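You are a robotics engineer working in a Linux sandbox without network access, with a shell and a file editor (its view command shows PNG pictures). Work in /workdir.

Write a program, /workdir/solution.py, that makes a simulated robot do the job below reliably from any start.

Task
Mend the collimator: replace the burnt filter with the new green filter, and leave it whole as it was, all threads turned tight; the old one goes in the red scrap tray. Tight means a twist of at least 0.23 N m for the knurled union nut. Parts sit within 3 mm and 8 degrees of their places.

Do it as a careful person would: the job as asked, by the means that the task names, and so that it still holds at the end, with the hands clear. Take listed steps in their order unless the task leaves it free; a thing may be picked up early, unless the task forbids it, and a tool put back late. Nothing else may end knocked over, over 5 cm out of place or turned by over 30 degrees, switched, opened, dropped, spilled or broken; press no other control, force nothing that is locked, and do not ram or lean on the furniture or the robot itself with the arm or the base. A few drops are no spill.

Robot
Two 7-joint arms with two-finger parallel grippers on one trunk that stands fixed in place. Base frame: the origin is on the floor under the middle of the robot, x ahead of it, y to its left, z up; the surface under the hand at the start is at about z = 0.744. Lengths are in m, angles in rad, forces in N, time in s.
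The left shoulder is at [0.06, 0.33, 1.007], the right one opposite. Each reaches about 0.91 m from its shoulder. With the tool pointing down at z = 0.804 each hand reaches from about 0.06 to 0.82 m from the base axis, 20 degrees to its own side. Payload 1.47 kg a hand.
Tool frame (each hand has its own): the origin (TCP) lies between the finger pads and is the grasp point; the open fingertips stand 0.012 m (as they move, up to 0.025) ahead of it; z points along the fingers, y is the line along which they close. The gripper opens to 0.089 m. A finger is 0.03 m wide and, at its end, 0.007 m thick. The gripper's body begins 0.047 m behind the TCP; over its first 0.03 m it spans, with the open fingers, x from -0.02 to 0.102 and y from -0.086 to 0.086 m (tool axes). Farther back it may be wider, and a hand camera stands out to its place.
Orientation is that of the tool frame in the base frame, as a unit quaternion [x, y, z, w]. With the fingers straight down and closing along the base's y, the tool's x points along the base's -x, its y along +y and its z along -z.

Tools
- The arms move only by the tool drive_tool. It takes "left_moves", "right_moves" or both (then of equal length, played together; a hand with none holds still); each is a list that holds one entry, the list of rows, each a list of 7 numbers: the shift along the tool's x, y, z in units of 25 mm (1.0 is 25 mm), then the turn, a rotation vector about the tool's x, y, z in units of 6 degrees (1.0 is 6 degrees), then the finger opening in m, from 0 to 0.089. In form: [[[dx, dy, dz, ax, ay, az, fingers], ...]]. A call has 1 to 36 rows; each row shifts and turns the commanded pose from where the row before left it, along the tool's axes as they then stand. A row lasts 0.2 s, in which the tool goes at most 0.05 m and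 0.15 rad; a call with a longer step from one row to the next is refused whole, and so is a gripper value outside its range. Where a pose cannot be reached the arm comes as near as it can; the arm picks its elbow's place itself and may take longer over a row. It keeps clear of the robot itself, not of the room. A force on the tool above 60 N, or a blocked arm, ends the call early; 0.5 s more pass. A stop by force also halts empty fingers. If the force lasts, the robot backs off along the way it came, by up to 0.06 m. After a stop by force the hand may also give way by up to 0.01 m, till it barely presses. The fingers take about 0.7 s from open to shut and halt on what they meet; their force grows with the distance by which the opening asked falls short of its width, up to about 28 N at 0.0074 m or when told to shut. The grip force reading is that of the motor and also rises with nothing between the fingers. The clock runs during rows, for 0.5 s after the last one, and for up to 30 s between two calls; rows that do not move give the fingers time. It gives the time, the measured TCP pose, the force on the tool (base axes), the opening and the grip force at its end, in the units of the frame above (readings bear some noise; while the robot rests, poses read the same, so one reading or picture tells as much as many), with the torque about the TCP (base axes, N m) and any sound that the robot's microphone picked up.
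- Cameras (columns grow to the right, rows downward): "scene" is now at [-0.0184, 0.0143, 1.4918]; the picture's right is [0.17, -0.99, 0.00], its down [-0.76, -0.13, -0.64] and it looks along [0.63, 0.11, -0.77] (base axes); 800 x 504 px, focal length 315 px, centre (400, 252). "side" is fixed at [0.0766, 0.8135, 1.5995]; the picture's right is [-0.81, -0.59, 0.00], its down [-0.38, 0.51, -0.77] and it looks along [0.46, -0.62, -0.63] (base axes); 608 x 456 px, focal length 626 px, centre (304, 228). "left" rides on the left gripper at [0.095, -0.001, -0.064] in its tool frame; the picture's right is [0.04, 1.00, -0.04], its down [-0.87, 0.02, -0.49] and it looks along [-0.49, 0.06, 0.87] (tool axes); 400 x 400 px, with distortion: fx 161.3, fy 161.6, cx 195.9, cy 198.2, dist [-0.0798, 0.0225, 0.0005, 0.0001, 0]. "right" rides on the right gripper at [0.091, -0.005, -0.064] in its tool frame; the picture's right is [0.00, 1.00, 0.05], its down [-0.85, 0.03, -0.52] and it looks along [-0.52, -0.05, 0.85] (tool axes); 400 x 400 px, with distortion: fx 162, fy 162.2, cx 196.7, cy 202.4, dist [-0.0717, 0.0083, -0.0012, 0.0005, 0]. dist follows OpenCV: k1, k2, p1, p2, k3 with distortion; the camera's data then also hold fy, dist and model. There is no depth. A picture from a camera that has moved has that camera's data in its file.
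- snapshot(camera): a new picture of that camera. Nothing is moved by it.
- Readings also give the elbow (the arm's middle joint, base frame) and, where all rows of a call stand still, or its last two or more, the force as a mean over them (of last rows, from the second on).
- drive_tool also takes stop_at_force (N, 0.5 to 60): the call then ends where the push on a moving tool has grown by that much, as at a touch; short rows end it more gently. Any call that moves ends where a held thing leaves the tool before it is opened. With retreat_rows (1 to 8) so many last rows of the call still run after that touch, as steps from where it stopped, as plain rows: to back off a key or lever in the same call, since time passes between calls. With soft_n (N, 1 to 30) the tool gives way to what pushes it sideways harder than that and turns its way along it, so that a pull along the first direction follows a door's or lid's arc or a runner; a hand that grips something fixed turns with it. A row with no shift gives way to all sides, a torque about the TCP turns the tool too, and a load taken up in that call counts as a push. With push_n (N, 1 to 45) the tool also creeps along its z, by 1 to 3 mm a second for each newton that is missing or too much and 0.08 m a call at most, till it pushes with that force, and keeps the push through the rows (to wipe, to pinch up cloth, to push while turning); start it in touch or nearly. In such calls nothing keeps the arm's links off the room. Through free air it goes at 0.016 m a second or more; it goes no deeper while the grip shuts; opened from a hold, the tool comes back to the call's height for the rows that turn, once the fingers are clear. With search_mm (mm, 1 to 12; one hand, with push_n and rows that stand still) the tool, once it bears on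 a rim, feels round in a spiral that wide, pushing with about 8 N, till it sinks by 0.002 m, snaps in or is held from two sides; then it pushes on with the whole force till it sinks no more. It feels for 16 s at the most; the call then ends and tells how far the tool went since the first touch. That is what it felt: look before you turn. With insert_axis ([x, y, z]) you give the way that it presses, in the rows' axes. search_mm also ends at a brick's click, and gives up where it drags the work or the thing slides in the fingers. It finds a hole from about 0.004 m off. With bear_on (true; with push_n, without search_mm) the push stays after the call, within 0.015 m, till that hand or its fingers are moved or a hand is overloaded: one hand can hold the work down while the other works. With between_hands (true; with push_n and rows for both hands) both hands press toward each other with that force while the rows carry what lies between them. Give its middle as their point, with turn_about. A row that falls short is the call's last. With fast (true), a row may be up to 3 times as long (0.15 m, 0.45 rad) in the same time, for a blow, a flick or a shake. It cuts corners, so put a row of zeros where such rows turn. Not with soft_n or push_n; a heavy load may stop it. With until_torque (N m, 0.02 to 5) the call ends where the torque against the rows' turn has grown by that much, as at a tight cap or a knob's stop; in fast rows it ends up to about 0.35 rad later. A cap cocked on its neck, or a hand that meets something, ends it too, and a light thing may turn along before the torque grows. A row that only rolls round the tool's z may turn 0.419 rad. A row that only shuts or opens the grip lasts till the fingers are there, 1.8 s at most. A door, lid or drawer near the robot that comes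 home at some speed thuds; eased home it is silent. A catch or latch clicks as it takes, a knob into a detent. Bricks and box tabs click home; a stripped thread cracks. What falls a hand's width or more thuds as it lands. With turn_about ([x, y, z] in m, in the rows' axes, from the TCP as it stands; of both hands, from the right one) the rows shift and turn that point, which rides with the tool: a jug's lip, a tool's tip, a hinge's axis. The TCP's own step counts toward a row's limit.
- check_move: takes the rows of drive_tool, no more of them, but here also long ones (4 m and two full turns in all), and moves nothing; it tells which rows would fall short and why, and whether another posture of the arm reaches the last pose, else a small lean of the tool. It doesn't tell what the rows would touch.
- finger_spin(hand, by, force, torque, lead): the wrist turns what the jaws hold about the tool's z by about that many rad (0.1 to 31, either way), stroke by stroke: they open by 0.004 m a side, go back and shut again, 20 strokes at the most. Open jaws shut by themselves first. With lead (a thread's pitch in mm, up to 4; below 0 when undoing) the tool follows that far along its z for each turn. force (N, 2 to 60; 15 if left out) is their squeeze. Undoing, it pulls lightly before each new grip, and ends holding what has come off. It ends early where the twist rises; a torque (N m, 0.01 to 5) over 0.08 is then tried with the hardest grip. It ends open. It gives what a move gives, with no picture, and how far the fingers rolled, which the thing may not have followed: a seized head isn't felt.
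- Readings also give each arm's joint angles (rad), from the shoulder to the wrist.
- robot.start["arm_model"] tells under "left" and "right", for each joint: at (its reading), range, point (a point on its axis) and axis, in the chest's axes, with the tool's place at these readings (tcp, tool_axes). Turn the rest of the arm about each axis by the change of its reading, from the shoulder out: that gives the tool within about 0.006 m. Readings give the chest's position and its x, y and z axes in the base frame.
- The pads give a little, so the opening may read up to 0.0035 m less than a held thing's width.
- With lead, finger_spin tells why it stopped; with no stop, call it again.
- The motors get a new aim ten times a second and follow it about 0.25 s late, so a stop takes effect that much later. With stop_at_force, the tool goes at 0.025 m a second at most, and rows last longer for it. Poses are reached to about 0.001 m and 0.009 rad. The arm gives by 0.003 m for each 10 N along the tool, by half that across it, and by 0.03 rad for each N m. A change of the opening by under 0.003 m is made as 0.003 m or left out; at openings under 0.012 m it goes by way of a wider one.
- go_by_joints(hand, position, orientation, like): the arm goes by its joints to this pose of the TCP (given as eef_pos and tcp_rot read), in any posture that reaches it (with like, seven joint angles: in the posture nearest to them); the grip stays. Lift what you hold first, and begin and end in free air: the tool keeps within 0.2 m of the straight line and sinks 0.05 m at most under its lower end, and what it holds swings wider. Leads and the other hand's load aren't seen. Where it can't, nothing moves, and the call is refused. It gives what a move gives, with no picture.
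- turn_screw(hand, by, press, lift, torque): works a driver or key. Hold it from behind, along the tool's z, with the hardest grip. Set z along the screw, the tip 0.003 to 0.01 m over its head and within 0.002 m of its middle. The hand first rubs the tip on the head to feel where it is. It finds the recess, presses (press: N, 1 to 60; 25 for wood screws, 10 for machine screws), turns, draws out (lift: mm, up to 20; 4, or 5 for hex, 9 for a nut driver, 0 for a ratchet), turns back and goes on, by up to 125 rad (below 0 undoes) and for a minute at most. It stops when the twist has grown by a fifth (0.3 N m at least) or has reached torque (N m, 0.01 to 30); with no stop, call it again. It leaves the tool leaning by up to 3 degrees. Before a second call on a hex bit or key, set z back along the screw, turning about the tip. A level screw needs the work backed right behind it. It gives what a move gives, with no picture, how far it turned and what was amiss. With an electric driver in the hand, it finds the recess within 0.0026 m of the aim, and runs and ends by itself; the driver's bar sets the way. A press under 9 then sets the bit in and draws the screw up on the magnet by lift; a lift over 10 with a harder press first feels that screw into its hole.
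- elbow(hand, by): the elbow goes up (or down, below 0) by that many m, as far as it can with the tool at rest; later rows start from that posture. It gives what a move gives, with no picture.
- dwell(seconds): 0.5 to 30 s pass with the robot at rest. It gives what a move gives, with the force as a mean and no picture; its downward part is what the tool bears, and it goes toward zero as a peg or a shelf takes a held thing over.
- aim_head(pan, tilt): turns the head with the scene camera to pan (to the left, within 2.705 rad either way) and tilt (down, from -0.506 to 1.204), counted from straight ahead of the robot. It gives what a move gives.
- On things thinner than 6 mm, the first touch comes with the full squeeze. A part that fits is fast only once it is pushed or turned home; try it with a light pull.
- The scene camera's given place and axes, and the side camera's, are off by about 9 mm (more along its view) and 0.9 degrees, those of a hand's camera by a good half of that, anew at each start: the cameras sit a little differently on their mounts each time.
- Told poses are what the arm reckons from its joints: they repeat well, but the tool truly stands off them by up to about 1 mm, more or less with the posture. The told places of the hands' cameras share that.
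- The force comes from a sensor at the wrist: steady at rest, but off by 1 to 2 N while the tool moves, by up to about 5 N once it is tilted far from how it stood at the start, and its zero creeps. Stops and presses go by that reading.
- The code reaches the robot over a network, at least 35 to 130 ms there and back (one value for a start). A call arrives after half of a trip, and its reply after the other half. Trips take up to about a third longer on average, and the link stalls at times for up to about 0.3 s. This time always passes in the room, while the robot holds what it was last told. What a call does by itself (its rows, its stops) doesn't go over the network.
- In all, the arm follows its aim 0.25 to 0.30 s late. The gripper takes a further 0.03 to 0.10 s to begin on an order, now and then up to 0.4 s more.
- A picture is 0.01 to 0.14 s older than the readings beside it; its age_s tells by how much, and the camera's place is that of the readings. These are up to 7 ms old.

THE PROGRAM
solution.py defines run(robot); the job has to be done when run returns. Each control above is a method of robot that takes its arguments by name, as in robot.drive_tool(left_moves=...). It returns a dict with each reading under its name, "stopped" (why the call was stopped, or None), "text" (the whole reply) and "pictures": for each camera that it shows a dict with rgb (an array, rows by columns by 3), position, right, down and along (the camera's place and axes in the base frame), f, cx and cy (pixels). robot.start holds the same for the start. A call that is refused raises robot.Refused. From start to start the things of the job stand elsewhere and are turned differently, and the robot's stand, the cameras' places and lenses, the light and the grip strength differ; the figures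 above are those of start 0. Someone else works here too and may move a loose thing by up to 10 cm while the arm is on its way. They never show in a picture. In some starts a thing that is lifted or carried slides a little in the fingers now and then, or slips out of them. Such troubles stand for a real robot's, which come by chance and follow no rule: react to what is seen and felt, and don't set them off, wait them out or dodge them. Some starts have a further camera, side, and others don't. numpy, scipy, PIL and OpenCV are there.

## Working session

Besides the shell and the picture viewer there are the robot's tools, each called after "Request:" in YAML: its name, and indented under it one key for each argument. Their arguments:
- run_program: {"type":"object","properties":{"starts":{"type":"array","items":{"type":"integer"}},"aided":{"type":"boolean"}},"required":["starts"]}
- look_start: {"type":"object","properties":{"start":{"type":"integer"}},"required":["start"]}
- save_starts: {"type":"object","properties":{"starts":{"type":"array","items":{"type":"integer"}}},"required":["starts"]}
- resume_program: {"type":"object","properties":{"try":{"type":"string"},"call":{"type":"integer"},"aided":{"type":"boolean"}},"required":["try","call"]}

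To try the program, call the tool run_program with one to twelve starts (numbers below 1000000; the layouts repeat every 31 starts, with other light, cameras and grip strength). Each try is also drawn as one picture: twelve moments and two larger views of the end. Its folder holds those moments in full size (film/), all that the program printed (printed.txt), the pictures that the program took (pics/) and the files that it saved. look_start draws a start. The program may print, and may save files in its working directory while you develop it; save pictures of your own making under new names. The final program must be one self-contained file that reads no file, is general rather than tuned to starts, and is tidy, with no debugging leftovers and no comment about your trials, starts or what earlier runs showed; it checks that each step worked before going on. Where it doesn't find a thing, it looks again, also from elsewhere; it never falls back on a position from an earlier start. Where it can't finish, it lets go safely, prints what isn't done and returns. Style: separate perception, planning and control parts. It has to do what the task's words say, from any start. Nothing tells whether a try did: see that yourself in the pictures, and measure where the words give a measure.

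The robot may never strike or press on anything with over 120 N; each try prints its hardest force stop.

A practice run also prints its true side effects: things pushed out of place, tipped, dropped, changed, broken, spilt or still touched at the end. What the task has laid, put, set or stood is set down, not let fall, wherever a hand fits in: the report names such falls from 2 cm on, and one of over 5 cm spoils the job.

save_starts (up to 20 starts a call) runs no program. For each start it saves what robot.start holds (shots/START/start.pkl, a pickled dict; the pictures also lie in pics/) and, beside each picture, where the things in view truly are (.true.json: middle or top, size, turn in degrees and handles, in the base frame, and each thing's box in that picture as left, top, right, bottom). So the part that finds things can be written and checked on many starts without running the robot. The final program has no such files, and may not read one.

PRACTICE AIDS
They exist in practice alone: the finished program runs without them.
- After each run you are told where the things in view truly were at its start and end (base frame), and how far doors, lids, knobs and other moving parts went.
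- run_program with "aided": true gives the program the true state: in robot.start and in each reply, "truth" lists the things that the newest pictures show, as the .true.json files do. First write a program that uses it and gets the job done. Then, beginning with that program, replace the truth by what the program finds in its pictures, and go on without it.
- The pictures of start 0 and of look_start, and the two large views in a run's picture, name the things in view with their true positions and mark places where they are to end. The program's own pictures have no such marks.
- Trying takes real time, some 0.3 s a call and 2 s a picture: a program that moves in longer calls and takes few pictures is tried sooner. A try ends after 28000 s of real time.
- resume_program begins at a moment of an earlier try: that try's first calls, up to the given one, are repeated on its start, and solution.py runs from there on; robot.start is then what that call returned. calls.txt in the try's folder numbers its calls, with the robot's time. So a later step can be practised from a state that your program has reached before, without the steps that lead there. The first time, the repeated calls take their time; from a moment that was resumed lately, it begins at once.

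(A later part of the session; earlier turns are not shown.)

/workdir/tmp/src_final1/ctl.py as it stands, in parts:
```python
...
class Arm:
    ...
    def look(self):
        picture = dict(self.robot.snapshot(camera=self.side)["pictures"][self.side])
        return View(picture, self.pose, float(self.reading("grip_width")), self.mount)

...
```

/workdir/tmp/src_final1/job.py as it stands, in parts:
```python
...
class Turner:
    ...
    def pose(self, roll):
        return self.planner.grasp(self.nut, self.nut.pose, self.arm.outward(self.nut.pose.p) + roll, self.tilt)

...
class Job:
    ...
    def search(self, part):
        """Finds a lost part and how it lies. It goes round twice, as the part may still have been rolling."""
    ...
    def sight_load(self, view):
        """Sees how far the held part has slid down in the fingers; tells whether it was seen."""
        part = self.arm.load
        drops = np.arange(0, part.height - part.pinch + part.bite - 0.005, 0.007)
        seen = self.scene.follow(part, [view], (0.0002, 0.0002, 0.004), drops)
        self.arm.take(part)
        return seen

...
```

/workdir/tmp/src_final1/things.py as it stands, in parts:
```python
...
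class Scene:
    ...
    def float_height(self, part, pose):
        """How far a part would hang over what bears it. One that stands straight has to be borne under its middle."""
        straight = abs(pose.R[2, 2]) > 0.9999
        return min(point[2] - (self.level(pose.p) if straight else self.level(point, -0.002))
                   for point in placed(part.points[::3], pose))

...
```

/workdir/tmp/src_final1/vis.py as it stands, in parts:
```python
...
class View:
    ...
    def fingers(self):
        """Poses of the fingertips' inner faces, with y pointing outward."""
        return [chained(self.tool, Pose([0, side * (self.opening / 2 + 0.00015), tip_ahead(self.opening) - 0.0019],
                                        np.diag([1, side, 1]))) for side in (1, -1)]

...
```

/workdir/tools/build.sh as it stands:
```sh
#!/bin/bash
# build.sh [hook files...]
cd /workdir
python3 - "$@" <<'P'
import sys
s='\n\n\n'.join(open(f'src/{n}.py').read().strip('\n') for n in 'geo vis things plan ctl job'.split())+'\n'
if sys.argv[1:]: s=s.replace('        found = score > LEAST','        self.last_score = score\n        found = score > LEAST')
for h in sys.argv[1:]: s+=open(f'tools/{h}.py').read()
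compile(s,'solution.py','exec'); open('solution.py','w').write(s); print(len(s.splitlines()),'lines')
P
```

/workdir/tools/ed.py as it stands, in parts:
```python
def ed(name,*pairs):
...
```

View /workdir/runs/027_start205/film.png

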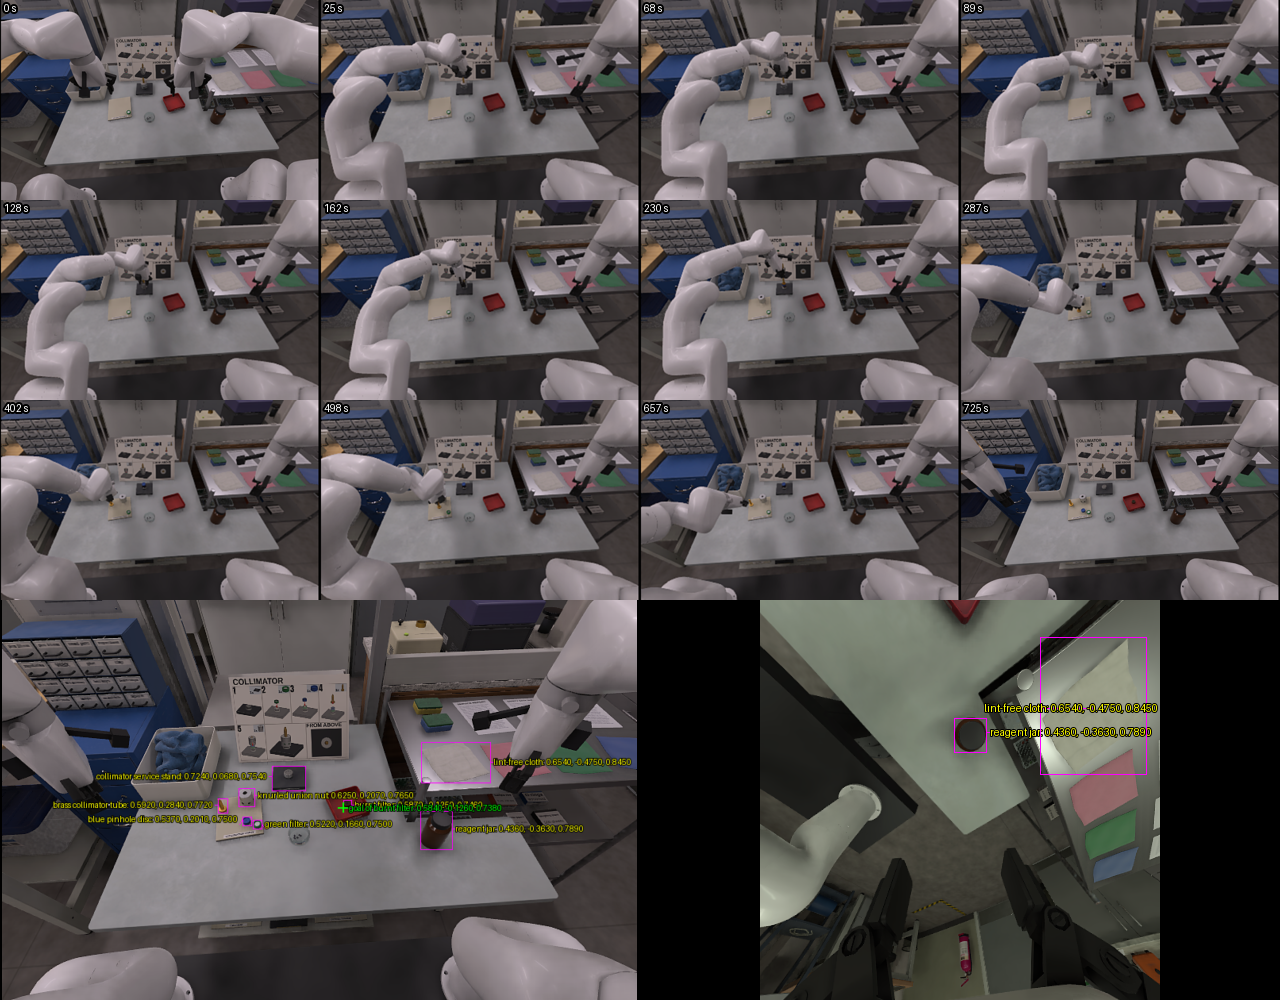

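```bash
cd /workdir && ls runs/027_start205/pics | grep png | tr '\n' ' ' && python3 - <<'P'
import glob,cv2,numpy as np,os
f=sorted(glob.glob('runs/027_start205/pics/*left.png'))
f=[x for x in f if int(os.path.basename(x)[:3])>=125]
sel=f[:9]+f[20:21]+f[35:36]+f[38:43]
ims=[]
for x in sel:
    im=cv2.imread(x); cv2.putText(im,os.path.basename(x)[:3],(5,20),0,0.7,(0,255,255),2); ims.append(im)
cv2.imwrite('tmp/a.png',np.vstack([np.hstack(ims[i:i+4]) for i in range(0,16,4)]))
P
cat tools/hook.py
```

```text
000_left.png 000_right.png 000_scene.png 000_side.png 005_right.png 007_right.png 012_left.png 015_left.png 018_left.png 020_left.png 023_left.png 028_right.png 030_right.png 032_right.png 038_left.png 040_left.png 042_left.png 045_left.png 047_left.png 146_left.png 150_left.png 156_left.png 159_left.png 163_left.png 166_left.png 173_left.png 180_left.png 186_left.png 193_left.png 200_left.png 206_left.png 213_left.png 220_left.png 227_left.png 233_left.png 240_left.png 246_left.png 253_left.png 259_left.png 265_left.png 272_left.png 278_left.png 285_left.png 291_left.png 298_left.png 305_left.png 311_left.png 317_left.png 324_left.png 330_left.png 336_left.png 343_left.png 349_left.png 356_left.png 362_left.png 368_left.png 375_left.png 381_left.png 387_left.png 394_left.png 403_left.png 405_left.png 407_left.png 409_left.png 411_left.png 413_left.png 416_left.png 418_left.png 420_left.png 424_left.png 427_left.png 434_left.png 436_left.png 440_left.png 443_left.png 448_left.png 

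# ---- dev hook
import pickle, time, traceback, sys
np.set_printoptions(precision=1, suppress=True, linewidth=220)
_LOG = open('log.txt', 'w'); _S = dict(n=0, pic=0, job=None, T={}, t0=time.time(), shares=[])
def _log(*a): print(*a, file=_LOG, flush=True)
def _who():
    return '<'.join(f.name for f in traceback.extract_stack()[::-1] if f.name[0] not in '_<' and f.name not in ('step', 'mend', 'run', 'deliver', 'pick', 'main'))[:44]
_drive0, _look0, _fit0, _run0, _init0 = Arm.drive, Arm.look, fit, run, Job.__init__
def _drive(self, poses, **o):
    r = _drive0(self, poses, **o); _S['n'] += (len(poses) + 35) // 36; m = self.pose; e = m.p - poses[-1].p
    _log('D%d t%.0f %s %s n%d' % (_S['n'], self.reply['clock'], self.side[0], _who(), len(poses)), 'p', m.p * 1e3, 'e', e * 1e3, 'er', np.round(rotvec_of(m.R @ poses[-1].R.T) * 1e3), 'roll %.2f tilt %.2f' % (self.roll, np.arcsin(m.R[2, 0])),
         'F', self.reading('wrist_force'), 'Tz %.2f' % self.reading('wrist_torque')[2], 'w %.1f' % (self.reading('grip_width') * 1e3), 'q', self.reading('joint angles'), (r or '')[:70], '|'.join(x for x in self.reply['text'].split('head pan, tilt')[-1].split('\n')[1:] if (r or '###')[:20] not in x and 'mean' not in x)[:110])
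    return r
def _look(self):
    r = self.robot.snapshot(camera=self.side); pic = dict(r['pictures'][self.side]); _S['n'] += 1; _S['pic'] += 1
    T = {t['name']: t for t in r.get('truth') or [] if 'centre' in t}; _S['T'].update(T); sc = _S['job'].scene
    pickle.dump(dict(pic, rgb=cv2.imencode('.png', np.asarray(pic['rgb'], np.uint8))[1], tcp=self.pose.p, R=self.pose.R, w=float(self.reading('grip_width')), mount=self.mount, truth=T, who=_who(), side=self.side,
        state=dict(rise=sc.nut_rise, table=sc.table, scale=sc.scale, stack=[p.name for p in sc.stack], load=self.load and self.load.name, strangers=sc.strangers, things={t.name: (t.pose and tuple(t.pose), getattr(t, 'size', None)) for t in sc.parts + sc.slabs})), open('v%03d.pkl' % _S['pic'], 'wb'))
    _log('V%d call%d %s' % (_S['pic'], _S['n'], _who()))
    return View(pic, self.pose, float(self.reading('grip_width')), self.mount)
def fit(*a, **k):
    r = _fit0(*a, **k); _S['shares'].append(r[1]); return r
def _err(t):
    T = [v for k, v in _S['T'].items() if t.name in k]
    if not T or not t.pose: return ''
    T = T[0]
    if isinstance(t, Slab): return 'err %s yaw %s' % ((t.pose.p - [*T['centre'][:2], T['foot_top_z'][0]]) * 1e3, T['yaw'])
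    return 'err %s lean %.0f/%s' % ((t.middle - T['centre']) * 1e3, np.degrees(lean_of(t.pose)), T.get('tilt'))
def _see(name):
    f = getattr(Scene, name)
    def _w(self, t, *a, **k):
        _S['shares'] = []; p0 = t.pose and t.pose.p; r = f(self, t, *a, **k)
        _log('  S', name, t.name, r, 'share %.2f' % (self.last_score if name == 'inspect' else max(_S['shares'] + [0])), 'moved', None if p0 is None or not t.pose else (t.pose.p - p0) * 1e3, _err(t)); return r
    setattr(Scene, name, _w)
for _n in ('discover', 'track', 'follow', 'inspect'): _see(_n)
def _trace(cls, name):
    f = getattr(cls, name)
    def _w(self, *a, **k):
        if name != 'over_seat': _log('> %s %s' % (name, ' / '.join(x.name for x in a if hasattr(x, 'name'))))
        try: r = f(self, *a, **k)
        except Exception as e: _log('! %s: %r' % (name, e)); raise
        if isinstance(r, (float, np.floating)): _log('< %s %.2f' % (name, r * 1e3))
        if name == 'calibrate': _log('< survey scale %.3f' % self.scene.scale, [a.mount * 1e3 for a in self.arms], [_err(s) for s in self.scene.slabs])
        return r
    setattr(cls, name, _w)
for _c, _ns in ((Job, 'survey calibrate pick deliver search back_off take_stock over_seat'), (Turner, 'do_up undo')):
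    for _n in _ns.split(): _trace(_c, _n)
_af0 = Arm.go_afresh
def _af(self, pose): _af0(self, pose); _S['n'] += 1; _log('J%d' % _S['n'], self.side, self.reading('joint angles'), self.reply['stopped'])
Arm.go_afresh = _af
def _init(self, robot): _init0(self, robot); _S['job'] = self
Arm.drive, Arm.look, Job.__init__ = _drive, _look, _init
def run(robot):
    try: _run0(robot)
    except Exception: _log(traceback.format_exc()); print(traceback.format_exc()[-400:])
    _log('END real %.0f' % (time.time() - _S['t0']))
```

View /workdir/tmp/a.png

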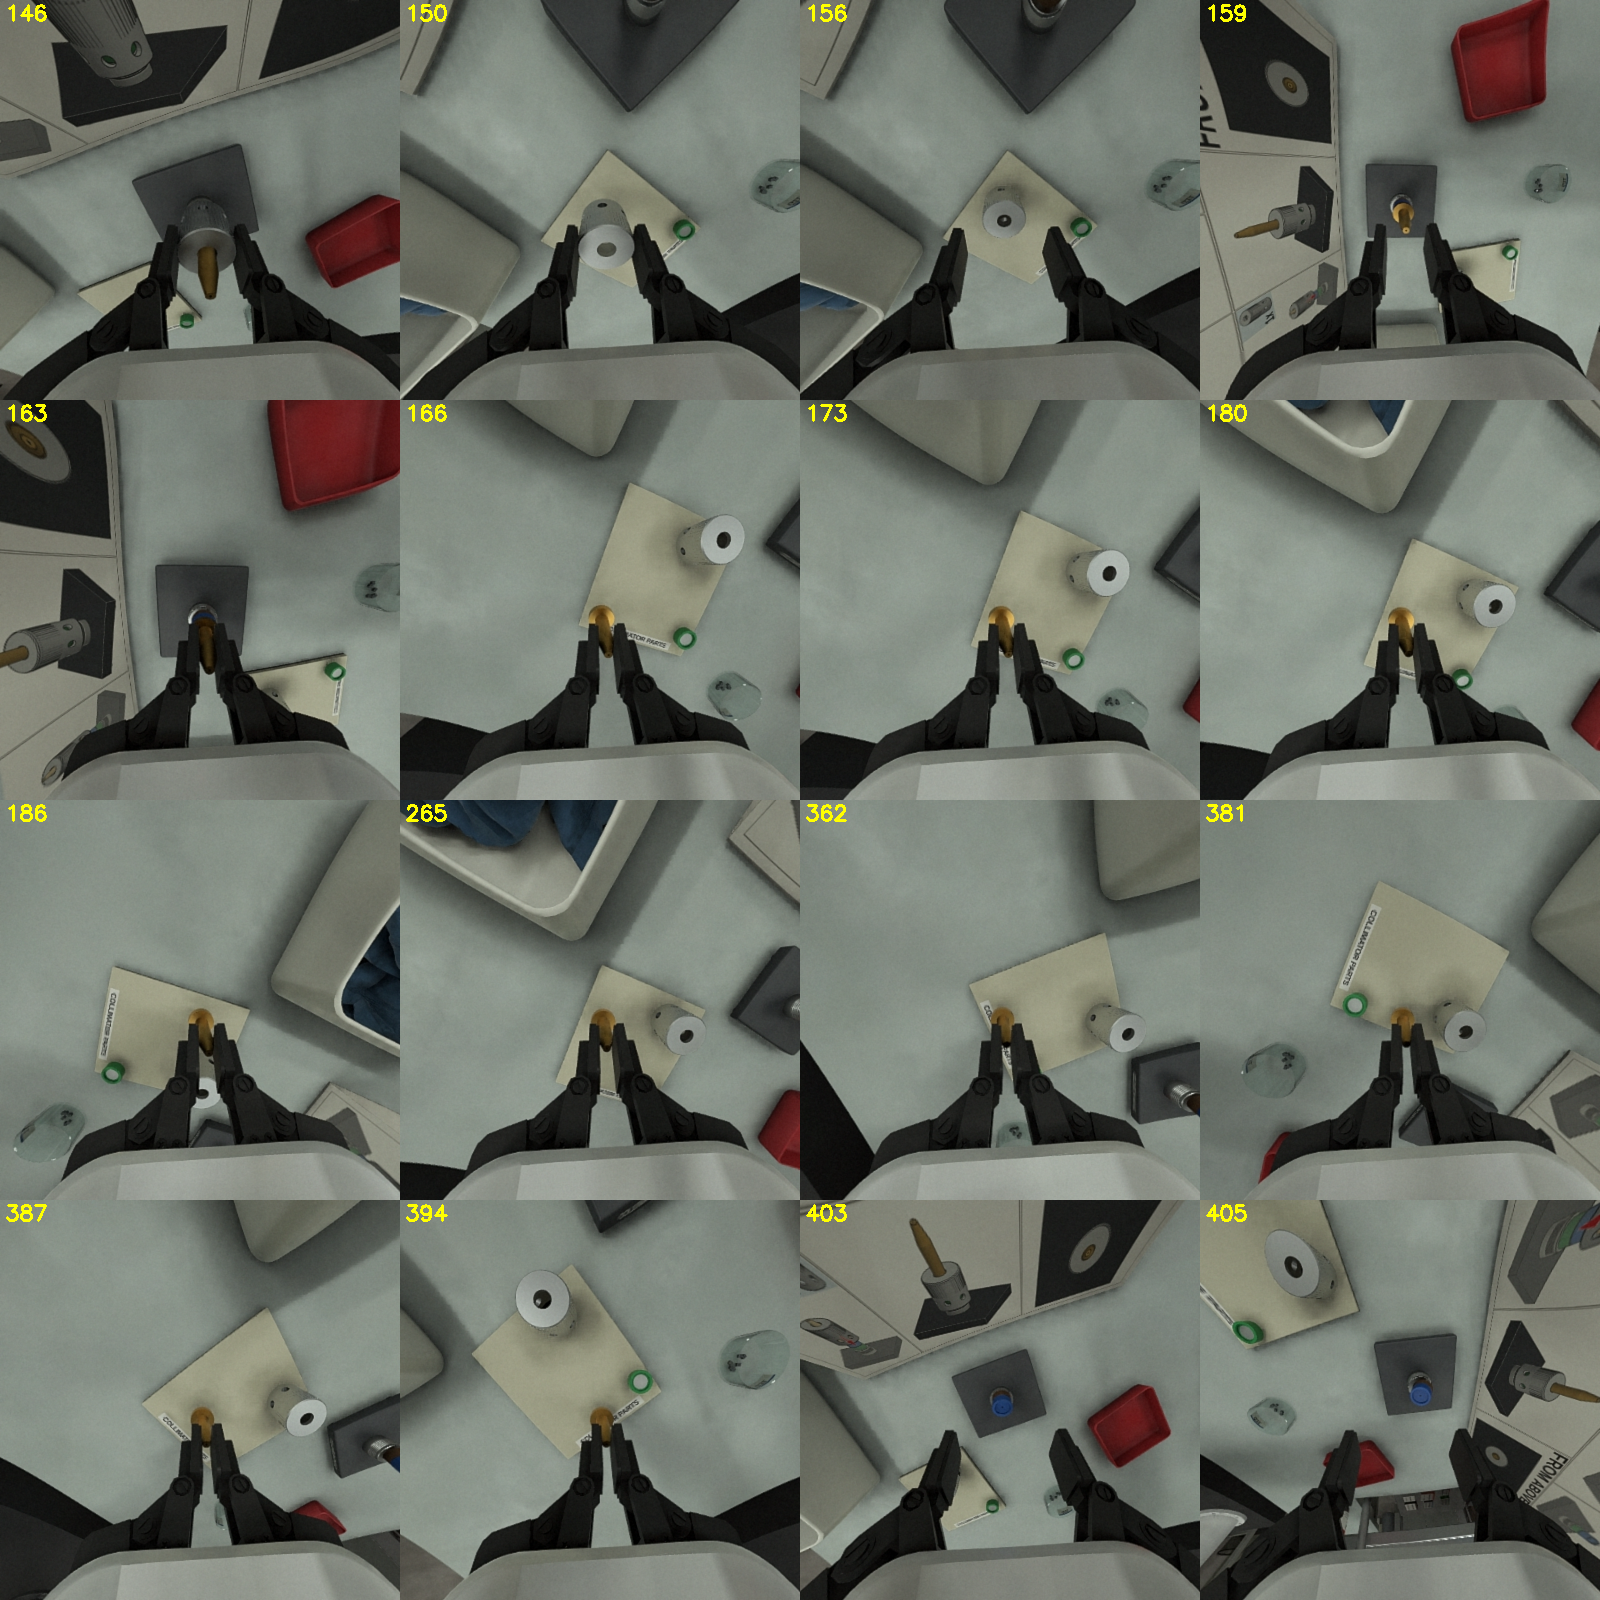

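```bash
cd /workdir && cat runs/027_start205/pics/166_left.json | head -c 900; echo; cat tools/res.sh; cat tools/mkres.py; cat tools/state.py; grep -h "S follow collimator tube" -B1 runs/02[0-6]_*/log.txt | grep -A1 "bring_over" | grep follow | sed 's/.*share/share/' | awk '{print}' | sort -t']' -k1 | awk -F'[][]' '{split($2,a," "); if (a[3]<-2.5 || a[3]>2.5) print}' | head -20; echo; grep -h "S follow union nut" -B2 runs/0[12][0-9]_*/log.txt 2>/dev/null| grep -A2 "bring_over" | grep "follow union" | awk -F'[][]' '{split($2,a," "); if (a[3]<-2.5 || a[3]>2.5) print}' | head
```

```text
{"position": [0.5501, 0.3021, 0.9114], "right": [0.4525, -0.8899, 0.0571], "down": [-0.8766, -0.4322, 0.2116], "along": [-0.1636, -0.1458, -0.9757], "f": 151.2, "cx": 204.1, "cy": 196.7, "fy": 151.4, "dist": [-0.1011, 0.0293, -0.0005, 0.0003, 0], "model": "radial", "age_s": 0.026}
#!/bin/bash
# res.sh RUNPREFIX : one line of steps per try
for r in /workdir/runs/$1*; do echo "$(basename $r): $(grep "STAGED\|^! \|^> pick\|^> search\|inspect\|^END\|Traceback" $r/log.txt | sed -E 's/service //g; s/collimator //g; s/union //g; s/pinhole //g; s/ filter//g; s/scrap //g; s/^> pick (\w+) \/ (.).*/\1>\2/; s/^> search (\w+)/?\1/; s/STAGED drop (\w+).*/DROP/; s/^! .*staged.*//; s/^! \w+: \w+\(.the (.{1,34}).*/!(\1)/; s/.*inspect \w+ False share 0(...).*/x\1/; s/.*inspect.*True share [01](...).*lean (.*)/[\1 \2]/; s/.*inspect.*True share [01](...).*/[\1]/; s/END real //' | paste -sd' ' | tr -s ' ' | cut -c1-${2:-600})"; done
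"""mkres.py run view [shaken] : writes tools/state.py, a hook that starts from the saved state of that view; prints the call"""
import sys,re,base64,zlib; sys.path.insert(0,'/workdir/tools')
from dev import *
run,k=sys.argv[1],int(sys.argv[2]); T=open(f'/workdir/runs/{run}/log.txt').read()
ld=lambda k: pickle.load(open(f'/workdir/runs/{run}/v{k:03d}.pkl','rb'))
st=ld(k)['state']; m=re.findall(r'< survey scale \S+ \[array\(\[(.*?)\]\), array\(\[(.*?)\]\)',T)[-1]
mounts=[[float(x)/1e3 for x in s.split(',')] for s in m]
picks=re.findall(r'> pick (\w+ \w+)',T); known='pinhole disc' in picks
order=None
if known and 'collimator tube' not in st['stack'] or 'green filter' in st['stack']:
    order=['green filter','pinhole disc'] if 'burnt filter' not in picks or picks.index('pinhole disc')<picks.index('burnt filter') else ['pinhole disc','green filter']
things={n:(p and (p[0].tolist(),p[1].tolist()),None if s is None else s.tolist()) for n,(p,s) in st['things'].items()}
open('/workdir/tools/state.py','w').write(f'''

def _survey(self):
    S = self.scene; S.table, S.scale, S.nut_rise = {float(st['table'])}, {float(st['scale'])}, {float(st['rise'])}; things = {things!r}; P = {{p.name: p for p in S.parts}}
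    for a, m in zip(self.arms, {mounts!r}): a.mount = np.array(m); a.opening = float(a.reading('grip_width')).__round__(3) if a.reading('grip_width') < .088 else .089; a.tare()
    self.arm = self.arms[{int(ld(k)['side']=='left')}]
    for t in S.slabs + S.parts:
        p, sz = things[t.name]; t.pose = p and Pose(np.array(p[0]), np.array(p[1]))
        if sz is not None: t.size = np.array(sz)
        else: t.resize(S.scale); t.last_seen = S.plate.pose.p
    S.stack = [P[n] for n in {st['stack']!r}]; S.sound_layers = len(S.stack); order = {order!r}
    S.wanted = order and [P[n] for n in order] + [S.tube, S.nut]
    for s, j in (('left', [1.133, -0.403, -0.656, 2.197, -0.251, 1.278, -2.552]), ('right', [1.655, -0.532, -1.082, 2.039, -0.469, 1.393, -2.416])): _J[s] = j
    self.arm.go(within_reach(self.arm, Pose(at_level(self.arm.aim.p, 1.0), self.arm.aim.R)))
    views = {{a: self.look_over(a, SURVEY_SPOTS) for a in sorted(self.arms, key=lambda a: a is not self.arm)}}
    S.map_strangers(sum(views.values(), [])); S.map_strangers(self.look_round(self.arm, S.plate.pose.p + .09 * UP))
    self.first_views = {{a: [(v, S.cover(v)) for v in views[a]] for a in self.arms}}
    {'self.take_stock()' if len(sys.argv)>3 else ''}
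_J = {{}}
Job.survey = _survey
def _af2(self, pose):
    self.reply = self.robot.go_by_joints(hand=self.side, position=pose.p.tolist(), orientation=Rotation.from_matrix(pose.R).as_quat().tolist(), like=_J[self.side]); self.aim = self.pose; _S['n'] += 1
Arm.go_afresh = _af2
''')
print(re.search(rf'V{k} call\d+',T)[0],order,st['stack'])


def _survey(self):
    S = self.scene; S.table, S.scale, S.nut_rise = 0.7308391837147854, 1.0259751053208939, 0.00525; things = {'green filter': (([0.7860218552806343, 0.09741845163684563, 0.744422966475165], [[0.5750809343820598, 0.486185285002707, 0.6579557641339528], [0.486185285002707, 0.44371493190259076, -0.7528219762025521], [-0.6579557641339528, 0.7528219762025521, 0.01879586628465045]]), None), 'burnt filter': (([0.6633593165973327, -0.21818188775460873, 0.7350391837147854], [[1.0, 0.0, 0.0], [0.0, 1.0, 0.0], [0.0, 0.0, 1.0]]), None), 'pinhole disc': (([0.69222171001488, 0.08479115723055972, 0.7479874209928347], [[0.42165603776253, 0.6201366078519963, -0.6615412106741521], [0.6201366078519963, 0.33505070077955534, 0.7093459068105968], [0.6615412106741521, -0.7093459068105968, -0.24329326145791438]]), None), 'collimator tube': (([0.5398468730648368, 0.23170789150145876, 0.7388391837147854], [[1.0, 0.0, 0.0], [0.0, 1.0, 0.0], [0.0, 0.0, 1.0]]), None), 'union nut': (([0.55176493845897, 0.1299146290822394, 0.7388391837147854], [[1.0, 0.0, 0.0], [0.0, 1.0, 0.0], [0.0, 0.0, 1.0]]), None), 'service stand': (([0.7050316464828164, 0.019294116798009308, 0.7308391837147854], [[-0.4087972239498678, -0.9126252405510612, 0.0], [0.912625240551061, -0.4087972239498677, 0.0], [0.0, 0.0, 0.9999999999999999]]), [0.1221378424255005, 0.11187809137229157, 0.018467551895776087]), 'service board': (([0.6064100674022513, 0.17762536915562568, 0.7308391837147854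], [[0.999380308191378, -0.035199426121826194, 0.0], [0.035199426121826194, 0.9993803081913782, 0.0], [0.0, 0.0, 1.0]]), [0.17407403953717193, 0.1573387327442751, 0.008]), 'scrap tray': (([0.6636085711209274, -0.2183005515333999, 0.7308391837147854], [[-0.1484200672369284, -0.9889244074454759, 0.0], [0.9889244074454759, -0.14842006723692838, 0.0], [0.0, 0.0, 1.0]]), [0.10673633223030156, 0.1067858628227838, 0.028])}; P = {p.name: p for p in S.parts}
    for a, m in zip(self.arms, [[0.0022, 0.0039, -0.0004, -0.0053, -0.002, -0.008199999999999999], [0.0022, -0.0023, -0.0040999999999999995, 0.005, 0.0027, 0.0002]]): a.mount = np.array(m); a.opening = float(a.reading('grip_width')).__round__(3) if a.reading('grip_width') < .088 else .089; a.tare()
    self.arm = self.arms[1]
    for t in S.slabs + S.parts:
        p, sz = things[t.name]; t.pose = p and Pose(np.array(p[0]), np.array(p[1]))
        if sz is not None: t.size = np.array(sz)
        else: t.resize(S.scale); t.last_seen = S.plate.pose.p
    S.stack = [P[n] for n in []]; S.sound_layers = len(S.stack); order = ['green filter', 'pinhole disc']
    S.wanted = order and [P[n] for n in order] + [S.tube, S.nut]
    for s, j in (('left', [1.133, -0.403, -0.656, 2.197, -0.251, 1.278, -2.552]), ('right', [1.655, -0.532, -1.082, 2.039, -0.469, 1.393, -2.416])): _J[s] = j
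    self.arm.go(within_reach(self.arm, Pose(at_level(self.arm.aim.p, 1.0), self.arm.aim.R)))
    views = {a: self.look_over(a, SURVEY_SPOTS) for a in sorted(self.arms, key=lambda a: a is not self.arm)}
    S.map_strangers(sum(views.values(), [])); S.map_strangers(self.look_round(self.arm, S.plate.pose.p + .09 * UP))
    self.first_views = {a: [(v, S.cover(v)) for v in views[a]] for a in self.arms}
    
_J = {}
Job.survey = _survey
def _af2(self, pose):
    self.reply = self.robot.go_by_joints(hand=self.side, position=pose.p.tolist(), orientation=Rotation.from_matrix(pose.R).as_quat().tolist(), like=_J[self.side]); self.aim = self.pose; _S['n'] += 1
Arm.go_afresh = _af2

  S follow union nut True share 0.78 moved [ 0.1 -0.2 -3.3] err [-0.4  0.8 -0.5] lean 0/0
  S follow union nut True share 0.76 moved [ 0.   0.1 -3.4] err [-0.5 -0.8 -0.2] lean 0/0
  S follow union nut True share 0.66 moved [  0.3  -0.1 -12.5] err [-1.   0.4 -0.1] lean 0/0
  S follow union nut True share 0.94 moved [ 0.1  0.1 -3.4] err [ 0.1  0.9 -0. ] lean 0/1
```

```bash
cd /workdir && python3 - <<'P'
import glob,re
for f in sorted(glob.glob('runs/0*/log.txt')):
    L=open(f).read().split('\n'); who=''; part=''
    for i,l in enumerate(L):
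        if l.startswith('V'): who=l
        if l.startswith('> deliver'): part=l
        if 'S follow' in l and ('bring_over' in who or 'insert' in who):
            m=re.search(r'moved \[(.*?)\]',l)
            if m:
                z=float(m[1].split()[2])
                if abs(z)>2.5 or 'False' in l: print(f[5:-8],who[:30],l[10:110])
        if l.startswith('D') and 'jaws<release<set_down' in l:
            e=re.search(r' e \[(.*?)\]',L[i-1]); 
            if e and float(e[1].split()[2])>13: print(f[5:-8],'  set_down',part[10:],'early',float(e[1].split()[2])-10)
P
```

```text
011_start1 V17 call70 bring_over  union nut False share 0.26 moved [0. 0. 0.] err [ 1.6 -0.2  6.6] lean 0/0
011_start27 V23 call113 bring_over  union nut False share 0.27 moved [0. 0. 0.] err [ 0.2  0.6 10.7] lean 0/0
012_start2 V41 call168 bring_over  collimator tube False share 0.40 moved [0. 0. 0.] err [-1.4  0.4 19.9] lean 0/1
012_start2 V42 call170 bring_over  collimator tube False share 0.32 moved [0. 0. 0.] err [-1.5  0.  20.5] lean 1/1
012_start2 V46 call185 bring_over  collimator tube False share 0.45 moved [0. 0. 0.] err [ 0.   0.4 18.6] lean 0/0
012_start2 V47 call187 bring_over  collimator tube False share 0.38 moved [0. 0. 0.] err [ 0.4 -0.5 19.1] lean 0/0
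012_start5 V56 call212 bring_over  collimator tube False share 0.74 moved [0. 0. 0.] err [-0.1  0.9 -0.6] lean 0/1
012_start5 V67 call271 bring_over  collimator tube False share 0.57 moved [0. 0. 0.] err [0.9 1.9 2.6] lean 0/1
015_start23   set_down union nut / service board / service stand early 4.1
015_start26   set_down union nut / service board / service board early 5.699999999999999
015_start26 V109 call1068 bring_over  union nut True share 0.78 moved [ 0.1 -0.2 -3.3] err [-0.4  0.8 -0.5] lean 0/0
015_start29 V78 call650 bring_over  union nut True share 0.76 moved [ 0.   0.1 -3.4] err [-0.5 -0.8 -0.2] lean 0/0
017_start19 V51 call240 bring_over  collimator tube True share 0.46 moved [  0.   -0.1 -10.4] err [-0.8 -0.1 10. ] lean 0/2
017_start19   set_down collimator tube / service board / service board early 8.8
017_start19 V69 call299 bring_over  collimator tube False share 0.42 moved [0. 0. 0.] err [-0.2  1.   0.8] lean 0/0
017_start19 V70 call301 bring_over  collimator tube False share 0.42 moved [0. 0. 0.] err [-0.5  1.2  0.6] lean 0/0
017_start19 V75 call317 bring_over  collimator tube False share 0.42 moved [0. 0. 0.] err [0.1 0.6 0.7] lean 0/0
017_start19 V76 call319 bring_over  collimator tube False share 0.42 moved [0. 0. 0.] err [0.3 0.8 0.8] lean 0/0
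017_start19 V81 call335 bring_over  collimator tube False share 0.37 moved [0. 0. 0.] err [-0.4  1.4  3.1] lean 0/0
017_start19 V82 call337 bring_over  collimator tube False share 0.37 moved [0. 0. 0.] err [-0.3  0.9  3.3] lean 0/0
017_start19 V87 call355 bring_over  collimator tube False share 0.37 moved [0. 0. 0.] err [-0.   1.6  0. ] lean 1/1
017_start19 V88 call357 bring_over  collimator tube False share 0.37 moved [0. 0. 0.] err [-0.3  1.1 -0.3] lean 0/0
017_start19 V93 call373 bring_over  collimator tube False share 0.42 moved [0. 0. 0.] err [-0.4  1.5 -0.1] lean 0/0
017_start19 V94 call375 bring_over  collimator tube False share 0.42 moved [0. 0. 0.] err [-0.3  0.7 -0. ] lean 0/0
017_start19 V99 call391 bring_over  collimator tube False share 0.37 moved [0. 0. 0.] err [-0.1  0.6  0.5] lean 0/0
017_start19 V100 call393 bring_over  collimator tube False share 0.37 moved [0. 0. 0.] err [-0.2  0.8  0.9] lean 0/0
017_start19 V105 call409 bring_over  collimator tube False share 0.41 moved [0. 0. 0.] err [0.3 1.3 0.2] lean 0/0
017_start19 V106 call411 bring_over  collimator tube False share 0.42 moved [0. 0. 0.] err [0.4 1.3 0.1] lean 0/0
017_start19 V111 call427 bring_over  collimator tube False share 0.37 moved [0. 0. 0.] err [-0.4  1.1  0.2] lean 0/1
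017_start19 V112 call429 bring_over  collimator tube False share 0.37 moved [0. 0. 0.] err [-0.3  1.4 -0.3] lean 0/1
017_start19 V117 call445 bring_over  collimator tube False share 0.42 moved [0. 0. 0.] err [-0.1  1.2 -0.1] lean 0/0
017_start19 V118 call447 bring_over  collimator tube False share 0.42 moved [0. 0. 0.] err [-0.2  1.   0.8] lean 0/0
017_start19 V123 call465 bring_over  collimator tube False share 0.42 moved [0. 0. 0.] err [-0.2  1.3  0.7] lean 0/0
017_start19 V124 call467 bring_over  collimator tube False share 0.42 moved [0. 0. 0.] err [-0.2  1.5 -0.1] lean 0/0
017_start19 V129 call483 bring_over  collimator tube False share 0.42 moved [0. 0. 0.] err [ 0.   0.5 -0.5] lean 0/1
017_start19 V130 call485 bring_over  collimator tube False share 0.37 moved [0. 0. 0.] err [-0.1  0.9  0.4] lean 0/1
017_start19 V135 call501 bring_over  collimator tube False share 0.42 moved [0. 0. 0.] err [ 0.5  1.7 -0.1] lean 0/1
017_start19 V136 call503 bring_over  collimator tube False share 0.42 moved [0. 0. 0.] err [ 0.4  1.8 -0.1] lean 0/1
017_start19 V141 call519 bring_over  collimator tube False share 0.41 moved [0. 0. 0.] err [0.1 0.7 0.6] lean 0/0
017_start19 V142 call521 bring_over  collimator tube False share 0.37 moved [0. 0. 0.] err [ 0.1  0.5 -0.1] lean 0/0
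017_start19 V147 call537 bring_over  collimator tube False share 0.40 moved [0. 0. 0.] err [-0.4  1.1  0. ] lean 0/1
017_start19 V148 call539 bring_over  collimator tube False share 0.42 moved [0. 0. 0.] err [-0.   0.9  0.5] lean 0/1
017_start19 V153 call555 bring_over  collimator tube False share 0.42 moved [0. 0. 0.] err [0.4 0.9 0.2] lean 1/1
017_start19 V154 call557 bring_over  collimator tube False share 0.42 moved [0. 0. 0.] err [ 0.4  1.  -0. ] lean 0/1
017_start19 V159 call573 bring_over  collimator tube False share 0.42 moved [0. 0. 0.] err [ 0.3  1.5 -0.6] lean 0/1
017_start19 V160 call575 bring_over  collimator tube False share 0.42 moved [0. 0. 0.] err [ 0.2  1.5 -0.1] lean 0/1
017_start19 V165 call591 bring_over  collimator tube False share 0.42 moved [0. 0. 0.] err [-0.3  0.7  0.1] lean 0/0
017_start19 V166 call593 bring_over  collimator tube False share 0.41 moved [0. 0. 0.] err [-0.7  1.1  0.4] lean 0/1
017_start19 V171 call609 bring_over  collimator tube False share 0.42 moved [0. 0. 0.] err [ 0.2  0.3 -0.3] lean 0/0
017_start19 V172 call611 bring_over  collimator tube False share 0.37 moved [0. 0. 0.] err [-0.3  0.3  0.1] lean 0/1
017_start19 V177 call628 bring_over  collimator tube False share 0.37 moved [0. 0. 0.] err [-0.4  1.1  0.4] lean 0/0
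017_start19 V178 call630 bring_over  collimator tube False share 0.37 moved [0. 0. 0.] err [-0.4  0.3  0.4] lean 0/0
017_start19 V183 call646 bring_over  collimator tube False share 0.42 moved [0. 0. 0.] err [0.  1.  0.7] lean 0/0
017_start19 V184 call648 bring_over  collimator tube False share 0.42 moved [0. 0. 0.] err [-0.   1.2  0.7] lean 0/0
017_start19 V189 call665 bring_over  collimator tube False share 0.37 moved [0. 0. 0.] err [ 0.6  0.7 -0.4] lean 0/0
017_start19 V190 call667 bring_over  collimator tube False share 0.42 moved [0. 0. 0.] err [-0.2  1.1 -0.3] lean 0/0
017_start19 V195 call684 bring_over  collimator tube False share 0.37 moved [0. 0. 0.] err [ 0.2  0.3 -0.3] lean 0/0
017_start19 V196 call686 bring_over  collimator tube False share 0.37 moved [0. 0. 0.] err [0.3 0.8 0. ] lean 0/0
017_start19 V201 call702 bring_over  collimator tube False share 0.37 moved [0. 0. 0.] err [0.1 1.  1.4] lean 0/0
017_start19 V202 call704 bring_over  collimator tube False share 0.37 moved [0. 0. 0.] err [0.1 1.2 1.7] lean 0/0
017_start19 V207 call721 bring_over  collimator tube False share 0.42 moved [0. 0. 0.] err [-0.4  1.1  0.4] lean 0/0
017_start19 V208 call723 bring_over  collimator tube False share 0.42 moved [0. 0. 0.] err [0.7 1.4 0.9] lean 0/0
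017_start19 V213 call739 bring_over  collimator tube False share 0.42 moved [0. 0. 0.] err [-0.1  0.6 -0.1] lean 0/0
017_start19 V214 call741 bring_over  collimator tube False share 0.42 moved [0. 0. 0.] err [-0.   0.9 -0.3] lean 0/1
017_start19 V219 call757 bring_over  collimator tube False share 0.41 moved [0. 0. 0.] err [-0.1  0.4  0.3] lean 0/1
017_start19 V220 call759 bring_over  collimator tube False share 0.42 moved [0. 0. 0.] err [0.1 0.6 0.7] lean 0/0
017_start29 V220 call671 bring_over  union nut False share 0.23 moved [0. 0. 0.] err [-1.   1.1  5.8] lean 0/0
017_start29 V221 call673 bring_over  union nut False share 0.22 moved [0. 0. 0.] err [-0.7  1.5  5.4] lean 0/0
017_start29   set_down union nut / service board / service stand early 5.800000000000001
018_start26 V43 call187 bring_over  collimator tube True share 0.92 moved [  0.1   0.1 -11.9] err [-1.2 -0.5 -0.2] lean 0/1
019_start100 V42 call193 bring_over  collimator tube True share 0.91 moved [  0.    0.1 -18.2] err [-0.3  1.8  1.1] lean 0/0
019_start108   set_down union nut / service board / service board early 4.5
019_start108 V54 call241 bring_over  collimator tube True share 0.70 moved [  0.1   0.1 -15.5] err [-1.1  0.6  2.3] lean 0/1
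019_start110   set_down union nut / service board / service board early 4.5
021_start118   set_down union nut / service board / service board early 3.1999999999999993
024_start124   set_down union nut / service board / service board early 3.1999999999999993
024_start125   set_down union nut / service board / service board early 6.800000000000001
024_start126   set_down pinhole disc / service board / service stand early 4.9
024_start128 V68 call275 bring_over  union nut True share 0.66 moved [  0.3  -0.1 -12.5] err [-1.   0.4 -0.1] lean 0/0
024_start130   set_down union nut / service board / service board early 3.6999999999999993
024_start130   set_down burnt filter / scrap tray / scrap tray early 4.1
024_start130   set_down pinhole disc / service board / service stand early 3.5999999999999996
026_start161   set_down union nut / service board / service stand early 7.100000000000001
026_start161 V54 call208 bring_over  union nut True share 0.94 moved [ 0.1  0.1 -3.4] err [ 0.1  0.9 -0. ] lean 0/1
```

```bash
cd /workdir && grep -c "has_landed" src/job.py; PYTHONPATH=tools python3 - <<'P'
from ed import ed
ed('things', """        self.width, self.pinch, self.bite = np.array([shape.width, shape.pinch, shape.bite]) * scale / 1000
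""", """        self.width, self.pinch, self.bite = np.array([shape.width, shape.pinch, shape.bite]) * scale / 1000
        self.longest_slide = self.height - self.pinch + self.bite
""")
ed('job', "np.arange(0, part.height - part.pinch + part.bite - 0.005, 0.007)", "np.arange(0, part.longest_slide - 0.005, 0.007)",
"""        self.just_found = []
""", """        self.just_found = []
        self.early_stop = 0.0
""",
"""    def set_down(self, part, pose, sure):
""", '''    def has_landed(self, part, early):
        """Whether a part is down although the hand stopped so much too high, as it has slid in the fingers.

        The slide is either seen, or felt from a stop that came just as early at another place.
        """
        before, self.early_stop = self.early_stop, early
        if self.sight_load(self.arm.look()) and self.scene.float_height(part, part.pose) < 0.008:
            return True
        return abs(early - before) < 0.005 and early < part.longest_slide

    def set_down(self, part, pose, sure):
''',
"""        if arm.pose.p[2] > pose.p[2] + 0.012:
""", """        early = arm.pose.p[2] - pose.p[2]
        if early > 0.012 and not self.has_landed(part, early):
""")
P
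tools/build.sh hook; awk 'length>120' src/*.py; export OMP_NUM_THREADS=1 OPENBLAS_NUM_THREADS=1; timeout 500 python3 tools/mock.py 0 | cut -c1-100
```

```text
0
1915 lines
0 OK clock 390 cpu 17 l0 l0 l0 l0 l0 l0 l.34 l0 l-.1 l0 l.34 l0 l0 l0 l0 l0 l0 
```

Request:
run_program:
  starts: [205,201,203,206]
  aided: true

```text
start 205: the program ran to its end; ended at 536 s after 300 calls; force stops 0; side effects: none; picture: runs/028_start205/film.png
truly, at the start (base frame, m): collimator service stand middle [0.724, 0.068, 0.754], turned -92.0 degrees; green filter middle [0.521, 0.166, 0.75], turned -109.0 degrees; brass collimator tube middle [0.724, 0.068, 0.822], turned -92.0 degrees; knurled union nut middle [0.724, 0.068, 0.787], turned -92.0 degrees; red scrap tray top [0.584, -0.126, 0.738], turned 106.0 degrees; service board middle [0.569, 0.229, 0.738], turned -83.0 degrees; crystallising dish middle [0.474, 0.036, 0.749], turned -86.0 degrees; reagent jar middle [0.436, -0.363, 0.789], turned 49.0 degrees; red scrap tray middle [0.584, -0.126, 0.748], turned -74.0 degrees
truly, at the end (base frame, m): collimator service stand middle [0.72, 0.069, 0.754], turned 173.0 degrees; green filter middle [0.72, 0.069, 0.777], turned 83.0 degrees; brass collimator tube middle [0.72, 0.069, 0.822], turned 173.0 degrees; knurled union nut middle [0.72, 0.069, 0.787], turned 66.0 degrees; burnt filter middle [0.585, -0.124, 0.746], turned -6.0 degrees; red scrap tray top [0.584, -0.126, 0.738], turned 106.0 degrees; reagent jar middle [0.436, -0.363, 0.789], turned 49.0 degrees; lint-free cloth middle [0.654, -0.475, 0.845], its own corners [[0.749, -0.539, 0.845], [0.719, -0.385, 0.846], [0.564, -0.412, 0.847], [0.594, -0.567, 0.846]], 100%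 lying open

start 201: the program ran to its end; ended at 613 s after 348 calls; force stops 0; side effects: none; picture: runs/028_start201/film.png
truly, at the start (base frame, m): collimator service stand middle [0.707, -0.052, 0.763], turned -111.0 degrees; green filter middle [0.497, 0.157, 0.755], turned -137.0 degrees; brass collimator tube middle [0.707, -0.052, 0.83], turned -111.0 degrees; knurled union nut middle [0.707, -0.052, 0.795], turned -111.0 degrees; red scrap tray top [0.635, -0.246, 0.749], turned 91.0 degrees; red scrap tray middle [0.635, -0.246, 0.76], turned -89.0 degrees; crystallising dish middle [0.439, -0.139, 0.76], turned -151.0 degrees; service board middle [0.591, 0.123, 0.749], turned -88.0 degrees; lint-free cloth middle [0.668, -0.588, 0.856], its own corners [[0.765, -0.649, 0.856], [0.729, -0.496, 0.857], [0.576, -0.529, 0.858], [0.612, -0.682, 0.856]], 100% lying open; lab beaker middle [0.919, -0.352, 0.792], turned -11.0 degrees; collimator leaflet middle [0.892, -0.025, 0.877], turned -89.0 degrees; sponge middle [0.861, -0.583, 0.871]
truly, at the end (base frame, m): collimator service stand middle [0.705, -0.052, 0.763], turned -110.0 degrees; green filter middle [0.705, -0.052, 0.786], turned -73.0 degrees; blue pinhole disc middle [0.705, -0.052, 0.797], turned -33.0 degrees; brass collimator tube middle [0.706, -0.052, 0.83], turned -43.0 degrees; knurled union nut middle [0.705, -0.052, 0.795], turned -147.0 degrees; burnt filter middle [0.633, -0.244, 0.756], turned 149.0 degrees; red scrap tray top [0.635, -0.246, 0.749], turned 91.0 degrees; crystallising dish middle [0.439, -0.139, 0.76], turned -151.0 degrees; lint-free cloth middle [0.668, -0.588, 0.856], its own corners [[0.765, -0.649, 0.856], [0.729, -0.496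, 0.857], [0.576, -0.529, 0.858], [0.612, -0.682, 0.856]], 100% lying open

start 203: the program ran to its end; ended at 619 s after 354 calls; force stops 0; side effects: none; picture: runs/028_start203/film.png
truly, at the start (base frame, m): collimator service stand middle [0.701, 0.075, 0.761], turned -62.0 degrees; green filter middle [0.718, 0.195, 0.757], turned -22.0 degrees; brass collimator tube middle [0.701, 0.075, 0.826], turned -62.0 degrees; knurled union nut middle [0.701, 0.075, 0.792], turned -62.0 degrees; red scrap tray top [0.719, -0.102, 0.746], turned 96.0 degrees; service board middle [0.678, 0.252, 0.746], turned -87.0 degrees; crystallising dish middle [0.54, 0.038, 0.757], turned -99.0 degrees; long-stemmed green ball middle [0.545, -0.069, 0.796], turned -61.0 degrees
truly, at the end (base frame, m): collimator service stand middle [0.699, 0.077, 0.761], turned -68.0 degrees; green filter middle [0.699, 0.077, 0.783], turned 15.0 degrees; blue pinhole disc middle [0.699, 0.077, 0.794], turned -86.0 degrees; brass collimator tube middle [0.699, 0.077, 0.826], turned 124.0 degrees; knurled union nut middle [0.699, 0.077, 0.792], turned -8.0 degrees; burnt filter middle [0.72, -0.101, 0.753], turned -160.0 degrees; red scrap tray top [0.719, -0.102, 0.746], turned 96.0 degrees
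Trying again: the collimator tube slipped out.
Trying again: the collimator tube slipped out.

start 206: the program ran to its end; ended at 816 s after 417 calls; force stops 0; side effects: none; picture: runs/028_start206/film.png
truly, at the start (base frame, m): collimator service stand middle [0.608, -0.139, 0.771], turned -75.0 degrees; green filter middle [0.536, 0.0, 0.766], turned 59.0 degrees; brass collimator tube middle [0.608, -0.139, 0.846], turned -75.0 degrees; knurled union nut middle [0.608, -0.139, 0.807], turned -75.0 degrees; red scrap tray top [0.588, -0.33, 0.754], turned 87.0 degrees; crystallising dish middle [0.442, -0.19, 0.764], turned -148.0 degrees; red scrap tray middle [0.588, -0.33, 0.765], turned -93.0 degrees; service board middle [0.551, 0.043, 0.754], turned -60.0 degrees; lint-free cloth middle [0.628, -0.647, 0.86], its own corners [[0.721, -0.714, 0.86], [0.695, -0.559, 0.861], [0.54, -0.582, 0.862], [0.566, -0.737, 0.861]], 100% lying open; collimator leaflet middle [0.851, -0.192, 0.882], turned -102.0 degrees
truly, at the end (base frame, m): collimator service stand middle [0.608, -0.138, 0.771], turned -75.0 degrees; green filter middle [0.609, -0.138, 0.796], turned 42.0 degrees; blue pinhole disc middle [0.608, -0.138, 0.809], turned -93.0 degrees; brass collimator tube middle [0.608, -0.138, 0.846], turned -57.0 degrees; knurled union nut middle [0.608, -0.138, 0.807], turned -169.0 degrees; burnt filter middle [0.591, -0.33, 0.762], turned -25.0 degrees; red scrap tray top [0.588, -0.33, 0.754], turned 87.0 degrees; crystallising dish middle [0.442, -0.19, 0.764], turned -148.0 degrees; red scrap tray middle [0.588, -0.33, 0.765], turned -93.0 degrees; lint-free cloth middle [0.628, -0.647, 0.86], its own corners [[0.721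, -0.714, 0.86], [0.695, -0.559, 0.861], [0.54, -0.582, 0.862], [0.566, -0.737, 0.861]], 100% lying open
Trying again: the union nut slipped out.
Trying again: the fingers met something on the way to the union nut.
Trying again: the fingers met something on the way to the union nut.
Trying again: the union nut slipped out.
```

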